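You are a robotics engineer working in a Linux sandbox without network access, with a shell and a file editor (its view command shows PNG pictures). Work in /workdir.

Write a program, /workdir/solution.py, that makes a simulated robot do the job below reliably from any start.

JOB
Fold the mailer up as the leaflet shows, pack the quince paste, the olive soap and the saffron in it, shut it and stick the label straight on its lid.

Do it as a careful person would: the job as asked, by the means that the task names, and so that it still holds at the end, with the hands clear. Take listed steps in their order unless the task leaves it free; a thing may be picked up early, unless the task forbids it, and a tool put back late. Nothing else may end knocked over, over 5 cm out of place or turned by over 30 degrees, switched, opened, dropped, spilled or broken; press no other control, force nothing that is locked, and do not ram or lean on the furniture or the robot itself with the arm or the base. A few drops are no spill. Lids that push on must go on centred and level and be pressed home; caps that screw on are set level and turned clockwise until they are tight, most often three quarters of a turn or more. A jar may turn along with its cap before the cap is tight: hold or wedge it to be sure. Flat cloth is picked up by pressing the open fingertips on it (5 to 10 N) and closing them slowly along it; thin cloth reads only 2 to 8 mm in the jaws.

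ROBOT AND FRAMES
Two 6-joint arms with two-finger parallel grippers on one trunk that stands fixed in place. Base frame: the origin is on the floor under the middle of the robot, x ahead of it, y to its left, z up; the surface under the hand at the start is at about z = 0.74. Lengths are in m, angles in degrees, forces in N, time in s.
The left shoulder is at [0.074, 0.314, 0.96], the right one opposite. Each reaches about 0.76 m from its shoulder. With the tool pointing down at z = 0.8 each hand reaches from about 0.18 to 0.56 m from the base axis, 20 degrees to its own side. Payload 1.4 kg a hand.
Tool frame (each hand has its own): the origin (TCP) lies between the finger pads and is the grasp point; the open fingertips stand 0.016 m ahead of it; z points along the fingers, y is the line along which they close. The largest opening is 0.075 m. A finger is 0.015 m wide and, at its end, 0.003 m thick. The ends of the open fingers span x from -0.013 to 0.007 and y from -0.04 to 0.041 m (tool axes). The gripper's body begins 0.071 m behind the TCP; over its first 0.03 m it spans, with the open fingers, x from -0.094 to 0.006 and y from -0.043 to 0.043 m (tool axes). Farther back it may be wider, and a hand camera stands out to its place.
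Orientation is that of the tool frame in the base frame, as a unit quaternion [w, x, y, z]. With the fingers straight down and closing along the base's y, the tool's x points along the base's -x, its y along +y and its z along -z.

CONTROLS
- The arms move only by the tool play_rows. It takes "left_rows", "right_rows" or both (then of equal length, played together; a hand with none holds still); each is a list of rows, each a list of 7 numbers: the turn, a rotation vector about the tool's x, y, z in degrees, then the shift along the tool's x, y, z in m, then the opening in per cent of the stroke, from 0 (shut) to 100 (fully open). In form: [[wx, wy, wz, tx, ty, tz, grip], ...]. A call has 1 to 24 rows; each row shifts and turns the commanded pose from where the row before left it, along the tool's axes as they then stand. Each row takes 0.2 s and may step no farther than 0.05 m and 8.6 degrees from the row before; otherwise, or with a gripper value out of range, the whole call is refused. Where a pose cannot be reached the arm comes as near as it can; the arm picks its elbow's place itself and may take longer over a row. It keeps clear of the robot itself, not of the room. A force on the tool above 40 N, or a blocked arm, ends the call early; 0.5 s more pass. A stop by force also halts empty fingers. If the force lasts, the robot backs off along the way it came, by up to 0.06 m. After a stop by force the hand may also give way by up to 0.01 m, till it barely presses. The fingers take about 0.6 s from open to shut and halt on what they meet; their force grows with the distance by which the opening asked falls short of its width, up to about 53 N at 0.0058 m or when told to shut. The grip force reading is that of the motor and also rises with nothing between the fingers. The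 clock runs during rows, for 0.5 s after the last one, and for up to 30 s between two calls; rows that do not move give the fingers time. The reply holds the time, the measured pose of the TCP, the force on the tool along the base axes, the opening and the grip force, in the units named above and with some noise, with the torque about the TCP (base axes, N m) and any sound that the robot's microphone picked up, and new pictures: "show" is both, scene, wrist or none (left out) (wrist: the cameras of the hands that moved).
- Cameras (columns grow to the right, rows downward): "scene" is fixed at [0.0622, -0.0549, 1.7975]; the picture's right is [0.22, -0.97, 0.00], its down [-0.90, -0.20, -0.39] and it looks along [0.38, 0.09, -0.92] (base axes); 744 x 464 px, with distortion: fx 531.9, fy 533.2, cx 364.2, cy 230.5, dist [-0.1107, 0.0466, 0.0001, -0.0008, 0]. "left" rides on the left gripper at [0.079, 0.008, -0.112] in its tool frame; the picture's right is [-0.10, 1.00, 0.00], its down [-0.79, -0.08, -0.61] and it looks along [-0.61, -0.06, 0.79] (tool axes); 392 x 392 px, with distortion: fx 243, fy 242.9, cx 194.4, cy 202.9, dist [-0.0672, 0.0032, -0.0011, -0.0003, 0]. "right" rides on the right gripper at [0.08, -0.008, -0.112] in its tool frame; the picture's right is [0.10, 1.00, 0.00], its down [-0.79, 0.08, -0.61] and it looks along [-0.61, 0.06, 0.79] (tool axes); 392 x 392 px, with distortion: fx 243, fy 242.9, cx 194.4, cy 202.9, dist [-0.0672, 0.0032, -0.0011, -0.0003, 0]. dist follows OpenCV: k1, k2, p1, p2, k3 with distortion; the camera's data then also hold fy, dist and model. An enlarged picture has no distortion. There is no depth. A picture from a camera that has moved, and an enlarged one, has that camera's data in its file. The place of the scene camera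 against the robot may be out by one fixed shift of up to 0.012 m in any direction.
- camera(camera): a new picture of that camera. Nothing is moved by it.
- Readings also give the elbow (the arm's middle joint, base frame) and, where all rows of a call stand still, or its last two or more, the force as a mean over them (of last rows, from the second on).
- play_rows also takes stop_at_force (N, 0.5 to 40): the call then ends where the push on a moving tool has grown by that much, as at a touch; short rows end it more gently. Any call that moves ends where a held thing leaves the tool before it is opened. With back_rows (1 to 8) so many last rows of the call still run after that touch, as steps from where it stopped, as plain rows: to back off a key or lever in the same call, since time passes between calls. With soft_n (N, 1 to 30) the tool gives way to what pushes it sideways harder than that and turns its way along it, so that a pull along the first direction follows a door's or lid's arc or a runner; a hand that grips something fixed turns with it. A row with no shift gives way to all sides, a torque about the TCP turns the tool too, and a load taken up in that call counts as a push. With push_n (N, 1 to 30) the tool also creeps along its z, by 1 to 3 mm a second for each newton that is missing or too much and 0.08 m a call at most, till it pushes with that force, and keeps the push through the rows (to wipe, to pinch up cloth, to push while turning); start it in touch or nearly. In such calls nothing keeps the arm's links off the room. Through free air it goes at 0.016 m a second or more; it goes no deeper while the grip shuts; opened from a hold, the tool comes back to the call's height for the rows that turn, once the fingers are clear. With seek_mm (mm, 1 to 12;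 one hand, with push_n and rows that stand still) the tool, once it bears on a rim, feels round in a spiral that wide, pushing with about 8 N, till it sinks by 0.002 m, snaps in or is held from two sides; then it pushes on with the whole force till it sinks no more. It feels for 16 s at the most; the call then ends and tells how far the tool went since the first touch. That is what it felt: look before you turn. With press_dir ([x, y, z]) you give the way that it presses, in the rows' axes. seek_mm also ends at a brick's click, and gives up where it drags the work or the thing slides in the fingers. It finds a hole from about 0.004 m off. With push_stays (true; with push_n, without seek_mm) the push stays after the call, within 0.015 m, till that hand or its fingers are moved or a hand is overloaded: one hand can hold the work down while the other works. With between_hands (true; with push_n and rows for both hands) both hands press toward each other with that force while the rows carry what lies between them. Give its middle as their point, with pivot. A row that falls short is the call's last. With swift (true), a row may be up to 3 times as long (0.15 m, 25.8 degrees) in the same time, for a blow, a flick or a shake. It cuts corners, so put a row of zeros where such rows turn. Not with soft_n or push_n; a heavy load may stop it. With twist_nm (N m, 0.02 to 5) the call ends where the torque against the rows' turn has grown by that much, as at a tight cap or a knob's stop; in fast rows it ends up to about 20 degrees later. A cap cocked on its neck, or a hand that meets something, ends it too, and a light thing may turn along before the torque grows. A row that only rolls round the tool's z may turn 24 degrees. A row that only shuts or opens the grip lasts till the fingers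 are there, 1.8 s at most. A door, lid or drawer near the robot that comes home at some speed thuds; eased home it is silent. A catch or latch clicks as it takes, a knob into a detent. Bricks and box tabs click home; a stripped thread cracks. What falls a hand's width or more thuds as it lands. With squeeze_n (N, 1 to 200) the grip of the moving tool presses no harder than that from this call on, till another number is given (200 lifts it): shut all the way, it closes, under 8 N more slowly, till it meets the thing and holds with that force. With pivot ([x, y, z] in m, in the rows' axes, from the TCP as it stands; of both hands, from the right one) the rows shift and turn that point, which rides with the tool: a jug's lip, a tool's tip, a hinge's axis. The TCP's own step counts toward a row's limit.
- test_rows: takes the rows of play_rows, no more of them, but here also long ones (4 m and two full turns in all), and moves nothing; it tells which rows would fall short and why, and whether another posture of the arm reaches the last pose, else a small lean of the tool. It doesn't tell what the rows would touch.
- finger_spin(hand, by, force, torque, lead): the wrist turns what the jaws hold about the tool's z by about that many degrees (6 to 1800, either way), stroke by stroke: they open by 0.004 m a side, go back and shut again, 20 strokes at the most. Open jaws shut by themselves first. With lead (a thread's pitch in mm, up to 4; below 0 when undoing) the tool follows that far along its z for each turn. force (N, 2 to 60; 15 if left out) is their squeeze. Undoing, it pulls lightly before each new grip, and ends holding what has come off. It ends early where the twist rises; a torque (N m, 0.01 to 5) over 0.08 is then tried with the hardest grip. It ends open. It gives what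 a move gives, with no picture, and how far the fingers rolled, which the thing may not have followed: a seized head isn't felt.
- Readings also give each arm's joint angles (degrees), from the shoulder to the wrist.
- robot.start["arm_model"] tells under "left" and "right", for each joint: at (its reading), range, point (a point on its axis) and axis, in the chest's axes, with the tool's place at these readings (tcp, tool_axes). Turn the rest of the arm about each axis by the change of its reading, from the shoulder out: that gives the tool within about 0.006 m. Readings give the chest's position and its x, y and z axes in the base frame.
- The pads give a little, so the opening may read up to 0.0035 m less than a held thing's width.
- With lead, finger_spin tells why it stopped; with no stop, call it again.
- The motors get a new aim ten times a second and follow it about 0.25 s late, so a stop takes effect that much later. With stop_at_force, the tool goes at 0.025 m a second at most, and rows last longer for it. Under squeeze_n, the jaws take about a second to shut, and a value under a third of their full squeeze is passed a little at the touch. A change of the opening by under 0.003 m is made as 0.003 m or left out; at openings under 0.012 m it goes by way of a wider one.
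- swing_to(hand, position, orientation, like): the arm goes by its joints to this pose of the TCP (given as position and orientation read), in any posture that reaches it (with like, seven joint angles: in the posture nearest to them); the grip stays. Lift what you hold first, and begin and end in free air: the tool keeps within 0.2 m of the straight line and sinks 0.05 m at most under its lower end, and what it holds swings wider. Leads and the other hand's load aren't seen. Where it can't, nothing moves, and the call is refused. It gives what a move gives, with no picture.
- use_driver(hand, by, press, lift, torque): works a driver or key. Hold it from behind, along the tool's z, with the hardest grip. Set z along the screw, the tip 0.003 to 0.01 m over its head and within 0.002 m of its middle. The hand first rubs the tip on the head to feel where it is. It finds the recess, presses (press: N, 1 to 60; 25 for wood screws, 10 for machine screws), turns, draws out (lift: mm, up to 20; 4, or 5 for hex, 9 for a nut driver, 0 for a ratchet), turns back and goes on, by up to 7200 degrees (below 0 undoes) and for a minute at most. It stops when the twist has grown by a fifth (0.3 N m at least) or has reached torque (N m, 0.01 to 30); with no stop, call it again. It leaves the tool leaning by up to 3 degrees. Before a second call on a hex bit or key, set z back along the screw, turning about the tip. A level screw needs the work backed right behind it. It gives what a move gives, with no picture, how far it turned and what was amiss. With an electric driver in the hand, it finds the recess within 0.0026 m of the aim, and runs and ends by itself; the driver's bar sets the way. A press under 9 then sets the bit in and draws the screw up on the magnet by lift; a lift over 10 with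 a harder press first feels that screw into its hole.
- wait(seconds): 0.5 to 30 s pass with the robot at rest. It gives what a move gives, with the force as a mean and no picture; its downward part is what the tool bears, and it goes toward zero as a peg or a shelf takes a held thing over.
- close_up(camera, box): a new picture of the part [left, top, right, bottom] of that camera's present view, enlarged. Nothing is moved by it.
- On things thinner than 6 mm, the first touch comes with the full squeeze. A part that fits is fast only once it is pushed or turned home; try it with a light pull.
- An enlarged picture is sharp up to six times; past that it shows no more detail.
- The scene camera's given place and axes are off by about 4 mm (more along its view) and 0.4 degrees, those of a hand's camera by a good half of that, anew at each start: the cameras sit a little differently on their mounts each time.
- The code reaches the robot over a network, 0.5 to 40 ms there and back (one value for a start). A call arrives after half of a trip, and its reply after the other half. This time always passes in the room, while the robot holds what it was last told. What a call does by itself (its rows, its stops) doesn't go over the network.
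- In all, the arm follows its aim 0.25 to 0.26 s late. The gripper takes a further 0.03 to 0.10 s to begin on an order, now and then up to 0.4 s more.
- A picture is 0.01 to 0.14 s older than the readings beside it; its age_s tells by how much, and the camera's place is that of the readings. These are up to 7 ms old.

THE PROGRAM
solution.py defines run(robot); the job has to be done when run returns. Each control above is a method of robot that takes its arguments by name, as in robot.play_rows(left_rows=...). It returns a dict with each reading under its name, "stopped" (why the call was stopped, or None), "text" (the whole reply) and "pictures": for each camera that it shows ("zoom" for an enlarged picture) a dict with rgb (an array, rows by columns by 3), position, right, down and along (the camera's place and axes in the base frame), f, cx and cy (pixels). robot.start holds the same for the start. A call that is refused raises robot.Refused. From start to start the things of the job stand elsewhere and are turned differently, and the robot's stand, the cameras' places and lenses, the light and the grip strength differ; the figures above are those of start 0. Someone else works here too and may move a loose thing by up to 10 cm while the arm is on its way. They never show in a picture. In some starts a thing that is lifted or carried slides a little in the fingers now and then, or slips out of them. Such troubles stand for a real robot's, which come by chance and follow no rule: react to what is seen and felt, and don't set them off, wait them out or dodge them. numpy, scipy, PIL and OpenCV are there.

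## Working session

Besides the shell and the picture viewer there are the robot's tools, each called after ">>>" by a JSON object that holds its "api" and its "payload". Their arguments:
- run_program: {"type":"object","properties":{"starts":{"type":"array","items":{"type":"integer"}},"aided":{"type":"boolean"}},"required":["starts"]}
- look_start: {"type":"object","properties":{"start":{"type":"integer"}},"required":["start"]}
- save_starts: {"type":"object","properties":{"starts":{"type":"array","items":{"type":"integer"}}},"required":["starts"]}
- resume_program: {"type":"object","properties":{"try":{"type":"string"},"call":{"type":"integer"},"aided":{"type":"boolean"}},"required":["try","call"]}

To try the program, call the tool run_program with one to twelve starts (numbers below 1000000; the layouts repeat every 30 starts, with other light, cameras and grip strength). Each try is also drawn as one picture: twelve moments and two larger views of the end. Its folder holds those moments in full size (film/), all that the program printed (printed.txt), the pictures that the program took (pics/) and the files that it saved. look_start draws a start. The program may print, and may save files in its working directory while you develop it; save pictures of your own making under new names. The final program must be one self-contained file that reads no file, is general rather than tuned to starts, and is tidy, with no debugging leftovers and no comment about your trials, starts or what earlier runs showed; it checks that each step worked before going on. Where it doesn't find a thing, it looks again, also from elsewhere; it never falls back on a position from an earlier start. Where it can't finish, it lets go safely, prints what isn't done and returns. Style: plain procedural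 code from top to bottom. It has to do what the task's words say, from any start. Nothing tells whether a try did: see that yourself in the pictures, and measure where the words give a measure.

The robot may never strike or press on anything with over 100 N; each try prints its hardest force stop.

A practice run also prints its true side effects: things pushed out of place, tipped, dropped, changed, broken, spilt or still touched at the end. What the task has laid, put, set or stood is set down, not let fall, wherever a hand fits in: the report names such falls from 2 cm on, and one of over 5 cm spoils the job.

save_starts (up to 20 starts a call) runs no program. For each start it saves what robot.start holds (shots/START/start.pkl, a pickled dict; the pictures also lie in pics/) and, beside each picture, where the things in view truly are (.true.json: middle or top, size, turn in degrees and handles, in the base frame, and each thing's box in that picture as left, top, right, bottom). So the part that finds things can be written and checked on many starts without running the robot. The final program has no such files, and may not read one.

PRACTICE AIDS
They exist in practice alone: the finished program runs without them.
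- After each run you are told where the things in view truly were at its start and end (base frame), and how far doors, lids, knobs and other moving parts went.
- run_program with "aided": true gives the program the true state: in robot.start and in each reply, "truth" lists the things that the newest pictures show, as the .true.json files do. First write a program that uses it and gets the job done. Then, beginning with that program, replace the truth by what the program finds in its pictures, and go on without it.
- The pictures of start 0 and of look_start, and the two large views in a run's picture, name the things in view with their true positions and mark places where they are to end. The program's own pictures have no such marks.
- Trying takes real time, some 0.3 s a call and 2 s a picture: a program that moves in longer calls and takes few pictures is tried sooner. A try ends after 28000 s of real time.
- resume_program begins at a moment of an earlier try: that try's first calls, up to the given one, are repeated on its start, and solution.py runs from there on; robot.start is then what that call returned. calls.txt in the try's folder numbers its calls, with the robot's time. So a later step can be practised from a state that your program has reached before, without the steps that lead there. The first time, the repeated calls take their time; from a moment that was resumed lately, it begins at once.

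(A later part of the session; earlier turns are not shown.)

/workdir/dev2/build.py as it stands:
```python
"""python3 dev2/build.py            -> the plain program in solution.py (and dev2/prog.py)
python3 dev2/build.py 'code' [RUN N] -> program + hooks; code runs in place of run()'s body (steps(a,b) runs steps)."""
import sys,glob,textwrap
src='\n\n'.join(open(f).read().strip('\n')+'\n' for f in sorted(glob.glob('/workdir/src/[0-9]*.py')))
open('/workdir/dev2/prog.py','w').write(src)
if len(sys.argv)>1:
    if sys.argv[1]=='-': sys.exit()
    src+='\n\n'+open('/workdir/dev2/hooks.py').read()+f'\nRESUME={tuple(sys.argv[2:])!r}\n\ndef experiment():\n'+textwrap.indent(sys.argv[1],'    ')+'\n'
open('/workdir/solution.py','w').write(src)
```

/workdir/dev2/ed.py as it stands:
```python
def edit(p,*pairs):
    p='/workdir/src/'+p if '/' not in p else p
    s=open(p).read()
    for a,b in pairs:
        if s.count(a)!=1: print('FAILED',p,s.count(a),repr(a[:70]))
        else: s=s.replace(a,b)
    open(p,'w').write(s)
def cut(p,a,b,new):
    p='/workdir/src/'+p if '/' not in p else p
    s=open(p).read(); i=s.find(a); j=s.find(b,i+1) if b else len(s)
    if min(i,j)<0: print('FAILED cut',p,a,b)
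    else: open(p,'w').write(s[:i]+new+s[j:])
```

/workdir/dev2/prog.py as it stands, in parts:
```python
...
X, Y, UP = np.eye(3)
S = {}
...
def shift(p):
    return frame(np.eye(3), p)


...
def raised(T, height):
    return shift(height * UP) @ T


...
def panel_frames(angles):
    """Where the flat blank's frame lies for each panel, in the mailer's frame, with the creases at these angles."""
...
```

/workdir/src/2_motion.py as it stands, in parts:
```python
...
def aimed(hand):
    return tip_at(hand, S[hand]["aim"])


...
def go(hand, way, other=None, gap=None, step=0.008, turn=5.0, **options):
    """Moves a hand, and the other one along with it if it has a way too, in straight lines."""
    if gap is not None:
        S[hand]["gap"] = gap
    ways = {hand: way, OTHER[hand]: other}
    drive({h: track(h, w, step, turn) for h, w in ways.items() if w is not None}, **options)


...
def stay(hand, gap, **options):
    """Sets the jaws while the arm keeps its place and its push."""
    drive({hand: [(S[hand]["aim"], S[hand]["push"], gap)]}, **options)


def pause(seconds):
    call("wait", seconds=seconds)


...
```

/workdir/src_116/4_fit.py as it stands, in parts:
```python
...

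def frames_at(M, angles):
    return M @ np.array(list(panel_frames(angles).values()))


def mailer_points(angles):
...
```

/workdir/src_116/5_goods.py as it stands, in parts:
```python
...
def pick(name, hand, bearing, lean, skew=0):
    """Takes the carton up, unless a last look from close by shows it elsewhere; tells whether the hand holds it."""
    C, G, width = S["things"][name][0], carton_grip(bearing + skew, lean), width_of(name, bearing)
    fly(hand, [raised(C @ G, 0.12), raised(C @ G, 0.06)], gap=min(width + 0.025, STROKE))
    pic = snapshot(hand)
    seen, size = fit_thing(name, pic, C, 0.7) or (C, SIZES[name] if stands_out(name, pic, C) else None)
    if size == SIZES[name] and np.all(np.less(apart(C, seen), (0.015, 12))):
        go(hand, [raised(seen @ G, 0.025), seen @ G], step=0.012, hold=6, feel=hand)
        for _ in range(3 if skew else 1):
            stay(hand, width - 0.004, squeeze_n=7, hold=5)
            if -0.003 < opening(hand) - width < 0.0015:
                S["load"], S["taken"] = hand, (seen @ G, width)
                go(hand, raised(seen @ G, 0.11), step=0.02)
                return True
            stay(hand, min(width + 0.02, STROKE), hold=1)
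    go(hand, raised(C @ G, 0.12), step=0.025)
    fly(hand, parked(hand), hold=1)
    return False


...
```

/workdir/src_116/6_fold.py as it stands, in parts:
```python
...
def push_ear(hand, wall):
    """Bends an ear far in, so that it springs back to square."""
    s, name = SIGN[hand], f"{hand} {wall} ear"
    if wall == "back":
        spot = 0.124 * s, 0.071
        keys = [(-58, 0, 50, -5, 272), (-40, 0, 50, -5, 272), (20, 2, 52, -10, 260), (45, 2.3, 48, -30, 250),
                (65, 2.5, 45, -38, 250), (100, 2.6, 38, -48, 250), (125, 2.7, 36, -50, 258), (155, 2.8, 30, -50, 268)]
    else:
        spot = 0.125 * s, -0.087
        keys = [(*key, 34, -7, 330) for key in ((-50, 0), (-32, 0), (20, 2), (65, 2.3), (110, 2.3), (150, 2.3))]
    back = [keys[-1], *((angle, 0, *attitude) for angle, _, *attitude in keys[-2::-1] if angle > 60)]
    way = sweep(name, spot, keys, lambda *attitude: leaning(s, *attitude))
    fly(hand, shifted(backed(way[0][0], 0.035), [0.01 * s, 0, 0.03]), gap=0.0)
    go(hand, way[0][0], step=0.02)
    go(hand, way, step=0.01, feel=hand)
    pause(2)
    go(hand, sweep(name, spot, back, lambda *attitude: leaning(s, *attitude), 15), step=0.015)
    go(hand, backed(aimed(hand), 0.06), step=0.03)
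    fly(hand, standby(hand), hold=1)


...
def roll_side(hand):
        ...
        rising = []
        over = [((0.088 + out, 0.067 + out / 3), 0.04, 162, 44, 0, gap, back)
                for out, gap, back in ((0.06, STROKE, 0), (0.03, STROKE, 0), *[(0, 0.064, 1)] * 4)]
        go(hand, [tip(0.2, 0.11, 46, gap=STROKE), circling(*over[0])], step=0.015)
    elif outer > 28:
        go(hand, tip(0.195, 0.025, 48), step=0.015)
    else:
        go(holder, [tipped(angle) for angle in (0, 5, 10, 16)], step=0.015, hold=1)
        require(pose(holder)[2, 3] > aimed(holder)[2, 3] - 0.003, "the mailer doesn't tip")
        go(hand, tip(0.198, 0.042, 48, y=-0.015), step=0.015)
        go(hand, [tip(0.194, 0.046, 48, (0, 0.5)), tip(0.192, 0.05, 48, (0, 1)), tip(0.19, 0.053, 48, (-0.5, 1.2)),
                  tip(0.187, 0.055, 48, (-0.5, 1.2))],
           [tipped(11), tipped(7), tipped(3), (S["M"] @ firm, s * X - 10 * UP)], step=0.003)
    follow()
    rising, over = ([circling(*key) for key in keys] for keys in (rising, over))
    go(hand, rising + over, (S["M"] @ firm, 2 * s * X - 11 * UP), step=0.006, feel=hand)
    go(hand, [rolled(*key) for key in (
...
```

```bash
cd /workdir; cat > /tmp/e.py <<'EOF'
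import sys; sys.path.insert(0,'/workdir/dev2')
from ed import edit
edit('4_fit.py',
('''def frames_at(M, angles):
    return M @ np.array(list(panel_frames(angles).values()))
''','''def frames_at(M, angles):
    """The panels' frames as the cameras see them, which is a little lower than the hands feel them."""
    return shift(-0.003 * UP) @ M @ np.array(list(panel_frames(angles).values()))
'''))
edit('5_goods.py',
('''        go(hand, [raised(seen @ G, 0.025), seen @ G], step=0.012, hold=6, feel=hand)
        for _ in range(3 if skew else 1):
            stay(hand, width - 0.004, squeeze_n=7, hold=5)
''','''        go(hand, raised(seen @ G, 0.025), step=0.012)
        for rise in (0, 0.003, 0.005, 0.003):  # a finger that rubs on the table stalls the jaws
            go(hand, raised(seen @ G, rise), step=0.012, hold=6, feel=hand)
            stay(hand, width - 0.004, squeeze_n=7, hold=5)
'''))
edit('6_fold.py', ('''    go(hand, way, step=0.01, feel=hand)
    pause(2)
''','''    go(hand, way, step=0.01, hold=6, feel=hand)
    pause(2)
'''))
EOF
python3 /tmp/e.py; python3 dev2/build.py -; grep -n frames_at src/*.py | cut -c1-130; (EVERY=2 python3 /tmp/full.py /tmp/f3.pkl 115 116 > /tmp/f3.txt 2>&1 &) ; ls runs/116_start243/*.pkl runs/116_start244/*.pkl | tr '\n' ' '; sed -n '/^def checkpoint/,/^def run/p' dev2/hooks.py
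```

```text
src/4_fit.py:42:def frames_at(M, angles):
src/4_fit.py:48:    return on_panels(frames_at(S["M"], angles), SLAB_PANEL, np.vstack(SLABS))
src/4_fit.py:62:    warm, mask = warmth(log) - S["card"][pic["camera"]], silhouette(pic, frames_at(S["M"], S["angles"]))
src/4_fit.py:131:        frames = frames_at(*state(x))
src/4_fit.py:165:        if mismatch(pictures, frames_at(S["M"], S["angles"])) < 0.2 and apart(before, S["M"])[0] < 0.03:
runs/116_start243/S0.pkl runs/116_start243/S1005.pkl runs/116_start243/S1006.pkl runs/116_start243/S1027.pkl runs/116_start243/S1034.pkl runs/116_start243/S1040.pkl runs/116_start243/S1050.pkl runs/116_start243/S118.pkl runs/116_start243/S121.pkl runs/116_start243/S1302.pkl runs/116_start243/S1303.pkl runs/116_start243/S1324.pkl runs/116_start243/S133.pkl runs/116_start243/S1331.pkl runs/116_start243/S1337.pkl runs/116_start243/S1347.pkl runs/116_start243/S145.pkl runs/116_start243/S157.pkl runs/116_start243/S1599.pkl runs/116_start243/S1600.pkl runs/116_start243/S1619.pkl runs/116_start243/S201.pkl runs/116_start243/S224.pkl runs/116_start243/S247.pkl runs/116_start243/S270.pkl runs/116_start243/S288.pkl runs/116_start243/S320.pkl runs/116_start243/S348.pkl runs/116_start243/S354.pkl runs/116_start243/S356.pkl runs/116_start243/S36.pkl runs/116_start243/S369.pkl runs/116_start243/S375.pkl runs/116_start243/S380.pkl runs/116_start243/S416.pkl runs/116_start243/S450.pkl runs/116_start243/S456.pkl runs/116_start243/S484.pkl runs/116_start243/S517.pkl runs/116_start243/S530.pkl runs/116_start243/S536.pkl runs/116_start243/S541.pkl runs/116_start243/S577.pkl runs/116_start243/S611.pkl runs/116_start243/S617.pkl runs/116_start243/S645.pkl runs/116_start243/S678.pkl runs/116_start243/S691.pkl runs/116_start243/S697.pkl runs/116_start243/S707.pkl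 runs/116_start243/S731.pkl runs/116_start243/S753.pkl runs/116_start243/log.pkl runs/116_start243/shots.pkl runs/116_start244/S0.pkl runs/116_start244/S139.pkl runs/116_start244/S162.pkl runs/116_start244/S185.pkl runs/116_start244/S203.pkl runs/116_start244/S237.pkl runs/116_start244/S265.pkl runs/116_start244/S271.pkl runs/116_start244/S273.pkl runs/116_start244/S286.pkl runs/116_start244/S292.pkl runs/116_start244/S297.pkl runs/116_start244/S333.pkl runs/116_start244/S36.pkl runs/116_start244/S367.pkl runs/116_start244/S373.pkl runs/116_start244/S401.pkl runs/116_start244/S44.pkl runs/116_start244/S47.pkl runs/116_start244/S504.pkl runs/116_start244/S505.pkl runs/116_start244/S528.pkl runs/116_start244/S535.pkl runs/116_start244/S541.pkl runs/116_start244/S543.pkl runs/116_start244/S549.pkl runs/116_start244/S567.pkl runs/116_start244/S59.pkl runs/116_start244/S674.pkl runs/116_start244/S675.pkl runs/116_start244/S698.pkl runs/116_start244/S705.pkl runs/116_start244/S71.pkl runs/116_start244/S711.pkl runs/116_start244/S713.pkl runs/116_start244/S719.pkl runs/116_start244/S737.pkl runs/116_start244/S83.pkl runs/116_start244/S844.pkl runs/116_start244/S845.pkl runs/116_start244/S866.pkl runs/116_start244/S95.pkl runs/116_start244/log.pkl runs/116_start244/shots.pkl def checkpoint():
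    _pk.dump(({k: v for k, v in S.items() if k != "robot" and k not in HANDS}, {h: {**S[h], "sightings": S[h]["sightings"] if not S["angles"] else []} for h in HANDS},
              {k: D[k] for k in ("n", "truth", "gauge")}), open(f"S{D['n']}.pkl", "wb"))
def _wrap(name, save):
    f = globals()[name]
    @_ft.wraps(f)
    def wrapper(*a, **kw):
        if save and not __import__('os').path.exists(f"S{D['n']}.pkl"): checkpoint()
        n0, t0 = D["n"], S["reply"].get("time_s", 0)
        args = ','.join(fmt(x) if isinstance(x, np.ndarray) and x.shape == (4, 4) else str(x) for x in a if not callable(x))
        D["depth"] += 1
        try:
            r = f(*a, **kw)
        except Trouble as e:
            say(f"{'.' * D['depth']}{name}({args}) @{n0}-{D['n']} TROUBLE {e} {state()}"); raise
        finally:
            D["depth"] -= 1
        extra = state()
        if name == "find": extra = f"{fmt(r)} off{off(r, true_pose(a[0]))}" + ('' if S["things"][a[0]][1] == SIZES[a[0]] else ' STANDS')
        if name in ("pick", "shove", "stow"):
            t = D["truth"].get(a[0]); extra = f"{bool(r)} " + (f"{fmt(true_pose(a[0]))} in box{off(true_pose(a[0]), true_pose())} z{t['centre'][2]} t{t['tilt']}" if t else '')
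        if name in ("take_label", "lay_label", "press_label"):
            t = D["truth"].get("label"); extra += f" label{off(true_pose('label'), true_pose())} z{t['foot_top_z']} t{t['tilt']}" if t else ''
        if name == "sight": extra = f"{len(S[a[0]]['sightings'])} views miss{np.round(calibrate(a[0]), 1)} err{np.round(S[a[0]]['errors'][:6], 1)} {np.round(S[a[0]]['errors'][6:9] * 1000)}"; args = a[0]
        say(f"{'.' * (D['depth'] + 1)}{name}({args}) @{n0}-{D['n']} {S['reply'].get('time_s', 0):.0f}s {extra}")
        return r
    globals()[name] = wrapper
_find_blank = find_blank
def find_blank():
    r = _find_blank()
    if "mailer" in D["truth"] and not D.get("gauged"):
        D["gauge"] = np.eye(4); D["gauge"] = S["M"] @ np.linalg.inv(true_pose()); D["gauged"] = True
    return r
_see = see
def see(creases={}, **kw):
    D["ask"] = dict(creases)
    n0 = len(D["shots"]); M0 = S["M"]
    if S["held"]: follow(); M0 = S["M"]
    held = S["held"]
    try: _see(creases)
    finally:
        ta = true_angles()
        say('.' * (D['depth'] + 1) + f"see @{D['n']} {''.join(s['pic']['camera'][0] for s in D['shots'][n0:])} {off(M0, true_pose())}->{off(S['M'], true_pose())} m{D['mis']:.2f} " + ' '.join(f"{'*' * (k in creases)}{_short(k)}{v:.0f}/{ta.get(k, np.nan):.0f}" for k, v in S["angles"].items() if k in creases or abs(v - ta.get(k, v)) > 6))
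    if D["cheat"]:
        S["M"] = true_pose(); S["M"] = level(*S["M"][:2, 3], yaw_of(S["M"])); S["held"] = held
        S["angles"].update({k: ta.get(k, v) for k, v in S["angles"].items()})
_mismatch = mismatch
def mismatch(*a):
    D["mis"] = _mismatch(*a); return D["mis"]
for _n in ("sight find shove pick drag break_crease raise_back crease_back push_front_wall pinch carry hand_over push_ear stand_back_wall_up roll_side latch_side "
           "withdraw stow pack push_wing bend_tuck take_over_tuck lower_lid press_lid take_label lay_label press_label").split():
    if _n in globals(): _wrap(_n, _n not in ("find", "sight", "pick"))
def steps(a=0, b=99, cheat=None):
    if cheat is not None: D["cheat"] = cheat
    for k, (step, name) in list(enumerate(STEPS))[a:b]:
        checkpoint(); say(f"== {k} {step.__name__} @{D['n']} {S['reply'].get('time_s', 0):.0f}s real {_time.time() - D['t0']:.0f}s cpu {_time.process_time():.0f}s")
        def traced():
            try: step()
            except Trouble as e:
                say("FAIL", e, [f"{f.name}:{f.lineno}" for f in _tb.extract_tb(e.__traceback__) if f.name not in ('wrapper', 'traced', 'require')], f"@{D['n']}"); checkpoint()
                scene_of(apply(S["M"], corners([0.4, 0.4, 0.2])), 0); raise
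        if not attempt(traced, D.get("tries", 3)): raise Trouble("gave up")
def run(robot):
```

```bash
cd /workdir; cat > /tmp/e.py <<'EOF'
import sys; sys.path.insert(0,'/workdir/dev2')
from ed import edit
edit('5_goods.py',
('''        go(hand, raised(seen @ G, 0.025), step=0.012)
        for rise in (0, 0.003, 0.005, 0.003):  # a finger that rubs on the table stalls the jaws
            go(hand, raised(seen @ G, rise), step=0.012, hold=6, feel=hand)
''','''        for rise in (0, 0.003, 0.004):  # a finger that rubs on the table stalls the jaws
            go(hand, [raised(seen @ G, 0.025), raised(seen @ G, rise)], step=0.012, hold=6, feel=hand)
'''))
EOF
python3 /tmp/e.py; python3 dev2/build.py 'if S["latched"]:
    pack("quince paste", (0.026, 0.026, 0.006))
else:
    push_ear("right", "back"); see({"right back ear": 87})
    push_ear("right", "front"); see({"right front ear": 87})
    stand_back_wall_up("right"); S["right"]["clicks"] = S["clicks"]; roll_side("right"); latch_side("right")' 116_start243 753 116_start244 297
```

```text
(no output)
```

>>> {"api": "resume_program", "payload": {"try": "116_start244", "call": 297, "aided": true}}

```text
start 244: the program ran to its end; ended at 479 s after 151 calls; force stops 0; side effects: parcel front is still touched; picture: runs/119_start244/film.png
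truly, at the start (base frame, m): mailer middle [0.353, 0.155, 0.741], turned -87.0 degrees; quince paste middle [0.457, 0.592, 0.749], turned 134.0 degrees; mailer inside top [0.357, 0.155, 0.743], turned -87.0 degrees; olive soap middle [0.686, 0.49, 0.749], turned -177.0 degrees; saffron middle [0.422, -0.214, 0.748], turned -7.0 degrees; label middle [0.507, -0.228, 0.815], turned -84.0 degrees; mailer left inner wall middle [0.341, 0.352, 0.741], turned to 0.0 degrees (shut 90.0, open 0.0); mailer left wall top middle [0.343, 0.317, 0.741], turned to 0.0 degrees (shut 90.0, open 0.0); mailer right front ear middle [0.275, 0.036, 0.741], turned to -0.0 degrees (shut 90.0, open 0.0); mailer left outer wall middle [0.345, 0.281, 0.741], turned to -0.0 degrees (shut 90.0, open 0.0); mailer right wall top middle [0.362, -0.007, 0.741], turned to 0.0 degrees (shut 90.0, open 0.0); mailer right inner wall middle [0.365, -0.042, 0.741], turned to 0.0 degrees (shut 90.0, open 0.0); mailer right outer wall middle [0.36, 0.029, 0.741], turned to -0.0 degrees (shut 90.0, open 0.0); mailer left back ear middle [0.431, 0.274, 0.741], turned to 0.0 degrees (shut 90.0, open 0.0); mailer left front ear middle [0.261, 0.264, 0.741], turned to -0.0 degrees (shut 90.0, open 0.0); mailer front wall middle [0.267, 0.15, 0.741], turned to -0.0 degrees (shut 90.0, open 0.0)
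truly, at the end (base frame, m): mailer middle [0.423, 0.167, 0.742], turned -97.0 degrees; quince paste middle [0.457, 0.592, 0.749], turned 134.0 degrees; mailer inside top [0.427, 0.166, 0.743], turned -97.0 degrees; olive soap middle [0.686, 0.49, 0.749], turned -177.0 degrees; saffron middle [0.422, -0.214, 0.748], turned -7.0 degrees; label middle [0.507, -0.228, 0.815], turned -84.0 degrees; mailer left front ear middle [0.378, 0.287, 0.772], turned to -11.9 degrees (shut 90.0, open 0.0); mailer front wall middle [0.368, 0.174, 0.774], turned to 87.7 degrees (shut 90.0, open 0.0); mailer left outer wall middle [0.439, 0.292, 0.742], turned to 0.6 degrees (shut 90.0, open 0.0); mailer left wall top middle [0.444, 0.327, 0.742], turned to 1.2 degrees (shut 90.0, open 0.0); mailer back wall middle [0.477, 0.16, 0.774], turned to 87.7 degrees (shut 90.0, open 0.0); mailer left back ear middle [0.506, 0.266, 0.772], turned to -36.1 degrees (shut 90.0, open 0.0); mailer left lid wing middle [0.506, 0.263, 0.857], turned to 0.1 degrees (shut 90.0, open 0.0); mailer left inner wall middle [0.448, 0.362, 0.744], turned to 1.2 degrees (shut 90.0, open 0.0); mailer right front ear middle [0.38, 0.082, 0.774], turned to 89.5 degrees (shut 90.0, open 0.0); mailer lid middle [0.492, 0.158, 0.857], turned to -12.4 degrees (shut 90.0, open 0.0)
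truly, parts that move: mailer left inner wall turns from 90 (shut) to 0 (open) degrees: 0 at the start, 0 to 1.5 on the way, 1.2 at the end; mailer left wall top turns from 90 (shut) to 0 (open) degrees: 0 at the start, 0 to 2.3 on the way, 1.2 at the end; mailer right front ear turns from 90 (shut) to 0 (open) degrees: -0 at the start, -27.9 to 142.6 on the way, 89.5 at the end; mailer left outer wall turns from 90 (shut) to 0 (open) degrees: -0 at the start, -0 to 9.2 on the way, 0.6 at the end; mailer right wall top turns from 90 (shut) to 0 (open) degrees: 0 at the start, 0 to 94.4 on the way, 80.5 at the end; mailer right inner wall turns from 90 (shut) to 0 (open) degrees: 0 at the start, 0 to 110.6 on the way, 98.8 at the end; mailer right outer wall turns from 90 (shut) to 0 (open) degrees: -0 at the start, -0 to 90.4 on the way, 89.6 at the end; mailer left back ear turns from 90 (shut) to 0 (open) degrees: 0 at the start, -69.1 to 0.1 on the way, -36.1 at the end
```

```bash
cd /workdir; cut -c1-190 runs/119_start244/log.txt; /tmp/g 119_start244 315 334 's/LBE-?[0-9]+ LFE-?[0-9]+ //; s/li-1[0-9] //; s/ tu14//; s/M\(//' 200;  /tmp/g 119_start244 355 370 's/LBE-?[0-9]+ LFE-?[0-9]+ //; s/li-1[0-9] //; s/ tu14//; s/M\(//' 200
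```

```text
.push_ear(right,back) @297-334 381s M(423,151,-97.7) t0 mine[4.5,-2.9,-0.7] ba80 fr88 LBE-36 LFE-12 li-12 RBE79 RFE-12 tu14
.see @337 rs [4.0,-2.3,-0.6]->[2.4,-1.2,-0.1] m0.00 *RBE80/79
.push_ear(right,front) @337-372 411s M(423,151,-97.7) t0 mine[2.4,-1.2,-0.1] ba80 fr88 LBE-36 LFE-12 li-12 RBE79 RFE83 tu14
.see @375 rs [2.3,-0.8,-0.0]->[2.0,-1.1,-0.0] m0.00 LFE-18/-12 *RFE85/83
.stand_back_wall_up(right) @375-381 423s M(423,151,-97.7) t0 mine[2.0,-1.1,-0.0] ba90 fr88 LBE-36 LFE-12 li-12 RBE79 RFE83 tu14
.roll_side(right) @381-409 444s M(423,156,-96.7) t0 mine[3.2,-0.6,-0.5] ba84 fr88 LBE-36 LFE-12 li-12 RBE90 RFE90 RI56 RO90 RT92 tu14
  !! 444 latch_side:1831  heard: click, click 
.latch_side(right) @409-448 479s M(424,155,-96.7) t0 mine[2.3,-1.7,-0.5] ba88 fr88 LBE-36 LFE-12 li-12 RBE90 RFE90 RI99 RO90 RT80 tu14
== end @448 479s real 332s cpu 9s M(424,155,-96.7) t0 mine[2.3,-1.7,-0.5] ba88 fr88 LBE-36 LFE-12 li-12 RBE90 RFE90 RI99 RO90 RT80 tu14
315 push_ear:1740 |r p[104,26,22] e[-3,2,5] F[-1,3,-4] g0/34 |423,151,-97.7) t0 ba87 fr88 RBE67 RFE-12
317 push_ear:1740 |r p[91,24,24] e[-3,5,7] F[2,0,1] g0/34 |423,151,-97.7) t0 ba85 fr88 RBE89 RFE-12
319 push_ear:1740 |r p[80,25,20] e[-1,4,3] F[3,0,2] g0/34 |423,151,-97.7) t0 ba85 fr88 RBE104 RFE-12
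321 push_ear:1740 |r p[72,31,19] e[3,5,2] F[3,-1,2] g0/34 |423,151,-97.7) t0 ba84 fr88 RBE120 RFE-12
323 push_ear:1740 |r p[69,38,14] e[8,4,-3] F[5,-2,2] g0/34 |423,151,-97.7) t0 ba80 fr88 RBE130 RFE-12
325 push_ear:1740 |r p[62,35,17] e[0,1,0] F[3,-1,1] g0/34 |423,151,-97.7) t0 ba80 fr88 RBE136 RFE-12
327 push_ear:1740 |r p[61,34,17] e[0,0,0] F[2,-1,0] g0/34 |423,151,-97.7) t0 ba80 fr88 RBE136 RFE-12
330 push_ear:1742 |r p[110,26,18] e[-1,0,1] F[1,-2,4] g0/34 |423,151,-97.7) t0 ba80 fr88 RBE79 RFE-12
332 push_ear:1743 |r p[148,-2,56] e[-1,1,2] F[-2,1,-3] g0/34 |423,151,-97.7) t0 ba80 fr88 RBE79 RFE-12
334 push_ear:1744 |r p[243,-34,171] e[0,1,1] F[-1,2,-2] g0/34 |423,151,-97.7) t0 ba80 fr88 RBE79 RFE-12
355 push_ear:1740 |r p[94,-20,32] e[-1,-3,0] F[5,-3,1] g0/34 |423,151,-97.7) t0 ba80 fr88 RBE79 RFE86
357 push_ear:1740 |r p[85,-20,29] e[5,-1,-4] F[4,0,0] g0/34 |423,151,-97.7) t0 ba80 fr88 RBE79 RFE100
359 push_ear:1740 |r p[74,-29,28] e[7,-3,-5] F[7,-1,2] g0/34 |423,151,-97.7) t0 ba80 fr88 RBE79 RFE123
361 push_ear:1740 |r p[66,-34,29] e[4,-3,-4] F[3,0,1] g0/34 |423,151,-97.7) t0 ba80 fr88 RBE79 RFE142
363 push_ear:1740 |r p[65,-33,30] e[3,-2,-3] F[3,0,-1] g0/34 |423,151,-97.7) t0 ba80 fr88 RBE79 RFE142
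365 push_ear:1740 |r p[64,-32,31] e[3,0,-2] F[2,0,-2] g0/34 |423,151,-97.7) t0 ba80 fr88 RBE79 RFE142
368 push_ear:1742 |r p[113,-27,32] e[1,-2,-1] F[-5,4,-3] g0/34 |423,151,-97.7) t0 ba80 fr88 RBE79 RFE83
370 push_ear:1743 |r p[146,-33,82] e[0,-1,0] F[-3,2,-1] g0/34 |423,151,-97.7) t0 ba80 fr88 RBE79 RFE83
```

>>> {"api": "resume_program", "payload": {"try": "116_start243", "call": 753, "aided": true}}

```text
start 243: the program ran to its end; ended at 795 s after 66 calls; force stops 0; side effects: none; picture: runs/120_start243/film.png
truly, at the start (base frame, m): mailer middle [0.426, 0.11, 0.741], turned -88.0 degrees; quince paste middle [0.649, 0.284, 0.749], turned 179.0 degrees; mailer inside top [0.43, 0.11, 0.743], turned -88.0 degrees; olive soap middle [0.444, 0.503, 0.749], turned 53.0 degrees; saffron middle [0.397, -0.258, 0.748], turned 33.0 degrees; label middle [0.534, -0.229, 0.815], turned -91.0 degrees; mailer right front ear middle [0.345, -0.007, 0.741], turned to -0.0 degrees (shut 90.0, open 0.0); mailer left front ear middle [0.337, 0.22, 0.741], turned to -0.0 degrees (shut 90.0, open 0.0); mailer front wall middle [0.34, 0.106, 0.741], turned to -0.0 degrees (shut 90.0, open 0.0); mailer right wall top middle [0.432, -0.052, 0.741], turned to 0.0 degrees (shut 90.0, open 0.0); mailer right outer wall middle [0.431, -0.016, 0.741], turned to -0.0 degrees (shut 90.0, open 0.0); mailer right inner wall middle [0.434, -0.087, 0.741], turned to 0.0 degrees (shut 90.0, open 0.0); mailer left outer wall middle [0.421, 0.236, 0.741], turned to -0.0 degrees (shut 90.0, open 0.0); mailer left wall top middle [0.42, 0.271, 0.741], turned to 0.0 degrees (shut 90.0, open 0.0); mailer left inner wall middle [0.418, 0.307, 0.741], turned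 to 0.0 degrees (shut 90.0, open 0.0); mailer right back ear middle [0.515, -0.001, 0.741], turned to 0.0 degrees (shut 90.0, open 0.0)
truly, at the end (base frame, m): mailer middle [0.408, 0.114, 0.741], turned -110.0 degrees; quince paste middle [0.41, 0.102, 0.752], turned 160.0 degrees; mailer inside top [0.412, 0.113, 0.743], turned -110.0 degrees; olive soap middle [0.43, 0.151, 0.752], turned -23.0 degrees; saffron middle [0.397, -0.258, 0.748], turned 33.0 degrees; label middle [0.534, -0.229, 0.815], turned -91.0 degrees; mailer left wall top middle [0.439, 0.199, 0.807], turned to 81.5 degrees (shut 90.0, open 0.0); mailer left outer wall middle [0.44, 0.202, 0.774], turned to 89.6 degrees (shut 90.0, open 0.0); mailer left inner wall middle [0.437, 0.196, 0.776], turned to 97.8 degrees (shut 90.0, open 0.0); mailer left lid wing middle [0.507, 0.191, 0.858], turned to -1.4 degrees (shut 90.0, open 0.0); mailer front wall middle [0.357, 0.133, 0.774], turned to 90.2 degrees (shut 90.0, open 0.0)
truly, parts that move: mailer right front ear turns from 90 (shut) to 0 (open) degrees: -0 at the start, -69.6 to 141.3 on the way, 89.5 at the end; mailer left front ear turns from 90 (shut) to 0 (open) degrees: -0 at the start, -69.6 to 144.2 on the way, 89.5 at the end; mailer front wall turns from 90 (shut) to 0 (open) degrees: -0 at the start, -0 to 158.6 on the way, 90.2 at the end; mailer right wall top turns from 90 (shut) to 0 (open) degrees: 0 at the start, 0 to 98.8 on the way, 80.8 at the end; mailer right outer wall turns from 90 (shut) to 0 (open) degrees: -0 at the start, -0 to 90.4 on the way, 89.6 at the end; mailer right inner wall turns from 90 (shut) to 0 (open) degrees: 0 at the start, 0 to 110.3 on the way, 98.5 at the end; mailer left outer wall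 turns from 90 (shut) to 0 (open) degrees: -0 at the start, -0.1 to 90.4 on the way, 89.6 at the end; mailer left wall top turns from 90 (shut) to 0 (open) degrees: 0 at the start, 0 to 99 on the way, 81.5 at the end
```

```bash
cd /workdir; cut -c1-150 runs/120_start243/log.txt; /tmp/g 120_start243 767 800 's/ \|M.*//' 200; cat /tmp/f3.txt
```

```text
..find(quince paste) @753-761 741s (339,490,62.8) off[1.4,1.3,178.0]
..see @767 rs [0.7,-1.2,-0.1]->[0.6,-1.0,-0.1] m0.00 
..pick(quince paste,left,0,28) @767-795 774s True (336,486,-115.2) in box[-329.9,-187.1,-5.0] z0.856 t0
..stow(quince paste,left,0,28,(0.026, 0.026, 0.006)) @795-819 795s True (400,100,159.8) in box[10.6,6.0,-90.0] z0.752 t0
.pack(quince paste,(0.026, 0.026, 0.006)) @753-819 795s M(398,112,-110.2) t0 mine[0.6,-1.0,-0.1] ba89 fr90 LBE90 LFE90 LI98 LO90 LT82 li-12 RBE90 RFE9
== end @819 795s real 71s cpu 4s M(398,112,-110.2) t0 mine[0.6,-1.0,-0.1] ba89 fr90 LBE90 LFE90 LI98 LO90 LT82 li-12 RBE90 RFE90 RI98 RO90 RT81 tu14
769 pick:1275 |l p[-336,-185,65] e[1,0,0] F[1,-2,2] g71
773 pick:1280 |l p[-335,-188,28] e[2,1,-2] F[1,0,2] g71
775 pick:1280 |l p[-336,-189,5] e[0,0,0] F[1,0,6] g71
777 pick:1280 |l p[-336,-189,5] e[0,0,0] F[0,-1,5] g71
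779 pick:1280 |l p[-336,-188,6] e[1,1,0] F[1,-1,6] g71
781 stay:488 |l p[-338,-188,6] e[-2,1,1] F[0,0,5] g57/6
783 stay:488 |l p[-338,-194,7] e[-2,-5,2] F[1,-2,4] g68
785 pick:1280 |l p[-338,-187,31] e[-2,2,1] F[1,1,-3] g68
787 pick:1280 |l p[-335,-190,6] e[2,-1,-3] F[0,-1,4] g68
789 pick:1280 |l p[-336,-189,8] e[1,0,0] F[-1,1,-2] g68
791 pick:1280 |l p[-337,-189,10] e[-1,0,1] F[-1,1,-1] g68
793 stay:488 |l p[-337,-188,10] e[-1,1,2] F[1,0,0] g47/8
795 pick:1284 |l p[-333,-190,114] e[3,-1,-1] F[2,-2,-3] g47/8
797 stow:1367 |l p[-162,-48,99] e[2,-3,-4] F[0,-3,0] g47/8
799 stow:1368 |l p[26,2,29] e[0,-5,-4] F[-1,-4,-1] g47/7
318
```

```bash
cd /workdir; python3 /tmp/fe.py /tmp/f3.pkl | cut -c1-200; for r in 113 114 115 116 105; do for f in runs/${r}_start*/calls_log.txt; do grep "roll_side" $f | grep -v "|l.*|r" | grep -E "g[0-9]/[0-9]+ .* t(1[0-9]|[5-9]|[0-4]) " | grep -E "g[1-4]/" | awk '{print $6, $10}' | sed -E 's/e\[[-0-9]+,[-0-9]+,([-0-9]+)\]/\1/' ; done; done | sort | uniq -c | sort -k2,2n -k3 | awk '{printf "%s:%s x%s  ", $2,$3,$1}'
```

```text
lrs 149 new mean [-0.24 -0.74 -0.01] sd [1.23 1.24 0.43] | old mean [-0.39 -1.14 -0.08] sd [1.41 1.96 0.74]
ls 65 new mean [-0.5  -0.72 -0.1 ] sd [1.7  0.9  0.45] | old mean [-1.2  -1.83 -0.08] sd [1.52 1.42 0.46]
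rs 93 new mean [ 0.8  -0.56 -0.08] sd [0.92 1.02 0.42] | old mean [ 1.2  -1.2  -0.13] sd [1.29 1.02 0.39]
LBE 17 new [-3. -0.  3.  4.  5.] old [-1. -1.  2.  3.  9.]
LBEo 31 new [-9. -1.  2.  5.  6.] old [-5. -1.  1.  8. 20.]
LFE 10 new [0. 2. 3. 4. 6.] old [-3. -3.  1.  3.  4.]
LFEo 11 new [-4. -4. -2. -1.  0.] old [-4. -3. -1.  2.  2.]
LI 1 new [5. 5. 5. 5. 5.] old [8. 8. 8. 8. 8.]
LO 1 new [-0. -0. -0. -0. -0.] old [0. 0. 0. 0. 0.]
LT 1 new [-2. -2. -2. -2. -2.] old [-7. -7. -7. -7. -7.]
LW 15 new [-27.  -2.   0.   7.  11.] old [-32. -18.   1.   4.  32.]
RBE 19 new [-12.  -1.  -0.   4.  14.] old [-6. -3. -1.  5. 14.]
RBEo 29 new [-28.  -3.   2.   5.  10.] old [-20. -14.  -1.   5. 152.]
RFE 9 new [-4. -1.  2.  3.  4.] old [-4. -2.  1.  4.  7.]
RFEo 9 new [-4. -4. -2. -0.  0.] old [ -2.  -2.   0.  25. 121.]
RI 2 new [-28. -26. -19. -13. -11.] old [-25. -23. -17. -11.  -9.]
RO 2 new [-1. -1. -1. -0. -0.] old [-2. -2. -2. -1. -1.]
RT 2 new [13. 15. 20. 26. 27.] old [13. 14. 20. 26. 28.]
RW 14 new [-21.  -1.   1.   4.   5.] old [-67. -11.   1.   3.   4.]
ba 23 new [-2. -0.  1.  2.  2.] old [-34.  -4.   3.   6.  10.]
fr 9 new [-3. -3. -2. -0.  1.] old [-2. -2.  0.  0.  2.]
fro 25 new [-5. -3. -1.  1.  2.] old [-8. -6. -3. -1. -1.]
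li 39 new [-3. -3. -0.  2.  4.] old [-26. -11.  -2.   2.  18.]
tu 36 new [-14.  -4.  -1.   3.   6.] old [-5. -4.  2. 10. 91.]
mismatch [0.   0.01 0.05 0.09] when off [0.02 0.03 0.11 0.22] time [3.4  6.62]
115_start230 435 lrs [-0.76 -1.78  0.1 ] [ 4.4 10.4 -4.7] {'RBE': (-66, -38)}
115_start234 552 lrs [-1.55  3.42  0.25] [-1.4  2.4  0.4] {'tu': (-2, 13)}
115_start96 1233 lrs [-1.24 -4.52 -0.03] [ 0.2 -5.5 -0.3] {'LW': (72, 99), 'RW': (78, 99)}
116_start244 333 rs [ 2.27 -1.49 -0.05] [ 3.6 -1.8 -0.2] {'RBE': (88, 74)}
116_start244 698 lrs [-1.24 -1.84 -1.02] [-0.8 -3.3 -1.1] {'RBE': (75, 87), 'RT': (59, 32), 'RI': (53, 81)}
-10:t0 x1  -3:t15 x2  -3:t16 x1  -2:t15 x1  -2:t16 x4  -1:t14 x1  -1:t15 x9  -1:t16 x3  0:t15 x15  0:t16 x4  1:t12 x1  1:t14 x4  1:t15 x15  1:t16 x4  2:t11 x2  2:t12 x1  2:t13 x2  2:t14 x7  2:t15 x6  3:t13 x4  3:t14 x10  3:t15 x10  4:t12 x1  4:t13 x1  4:t14 x2  4:t15 x2  5:t13 x1  6:t14 x1  6:t16 x1  
```

```bash
cd /workdir; cat > /tmp/e.py <<'EOF'
import sys; sys.path.insert(0,'/workdir/dev2')
from ed import edit
edit('6_fold.py',
('''(125, 2.7, 36, -50, 258), (155, 2.8, 30, -50, 268)]''','''(125, 2.7, 36, -50, 258), (last, 2.8, 30, -50, 268)]'''),
('''        spot = 0.124 * s, 0.071
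''','''        spot, last = (0.124 * s, 0.071), 152 if S["latched"] else 164  # till a side holds the wall, it gives way
'''),
('''aimed(holder)[2, 3] - 0.003, "the mailer doesn't tip")''','''aimed(holder)[2, 3] - 0.006, "the mailer doesn't tip")'''))
EOF
python3 /tmp/e.py; python3 dev2/build.py -; python3 /tmp/unused.py; awk 'length>120' src/*.py; timeout 550 python3 dev2/fake.py "[0,4]" 1 13 3.5 2>&1 | tail -3; python3 dev2/build.py 'steps(0,13,cheat=False)'; cp -r src src_121
```

```text
unused run
undefined set()
0  23 55 92 145 174 183 284 384 526 616 664 740 calls 392 views [3, 3, 3, 3] drags 2 [('olive soap', ('left', 180, 35), [0.38, 0.49]), ('saffron', ('right', 0, 35), [0.38, -0.21])] cpu 5
4  4 51 88 142 170 180 280 380 544 633 681 758 calls 397 views [3, 3, 3, 3] drags 3 [('olive soap', ('left', 180, 45), [0.38, 0.49]), ('saffron', ('right', 0, 20), [0.38, -0.21])] cpu 6
```

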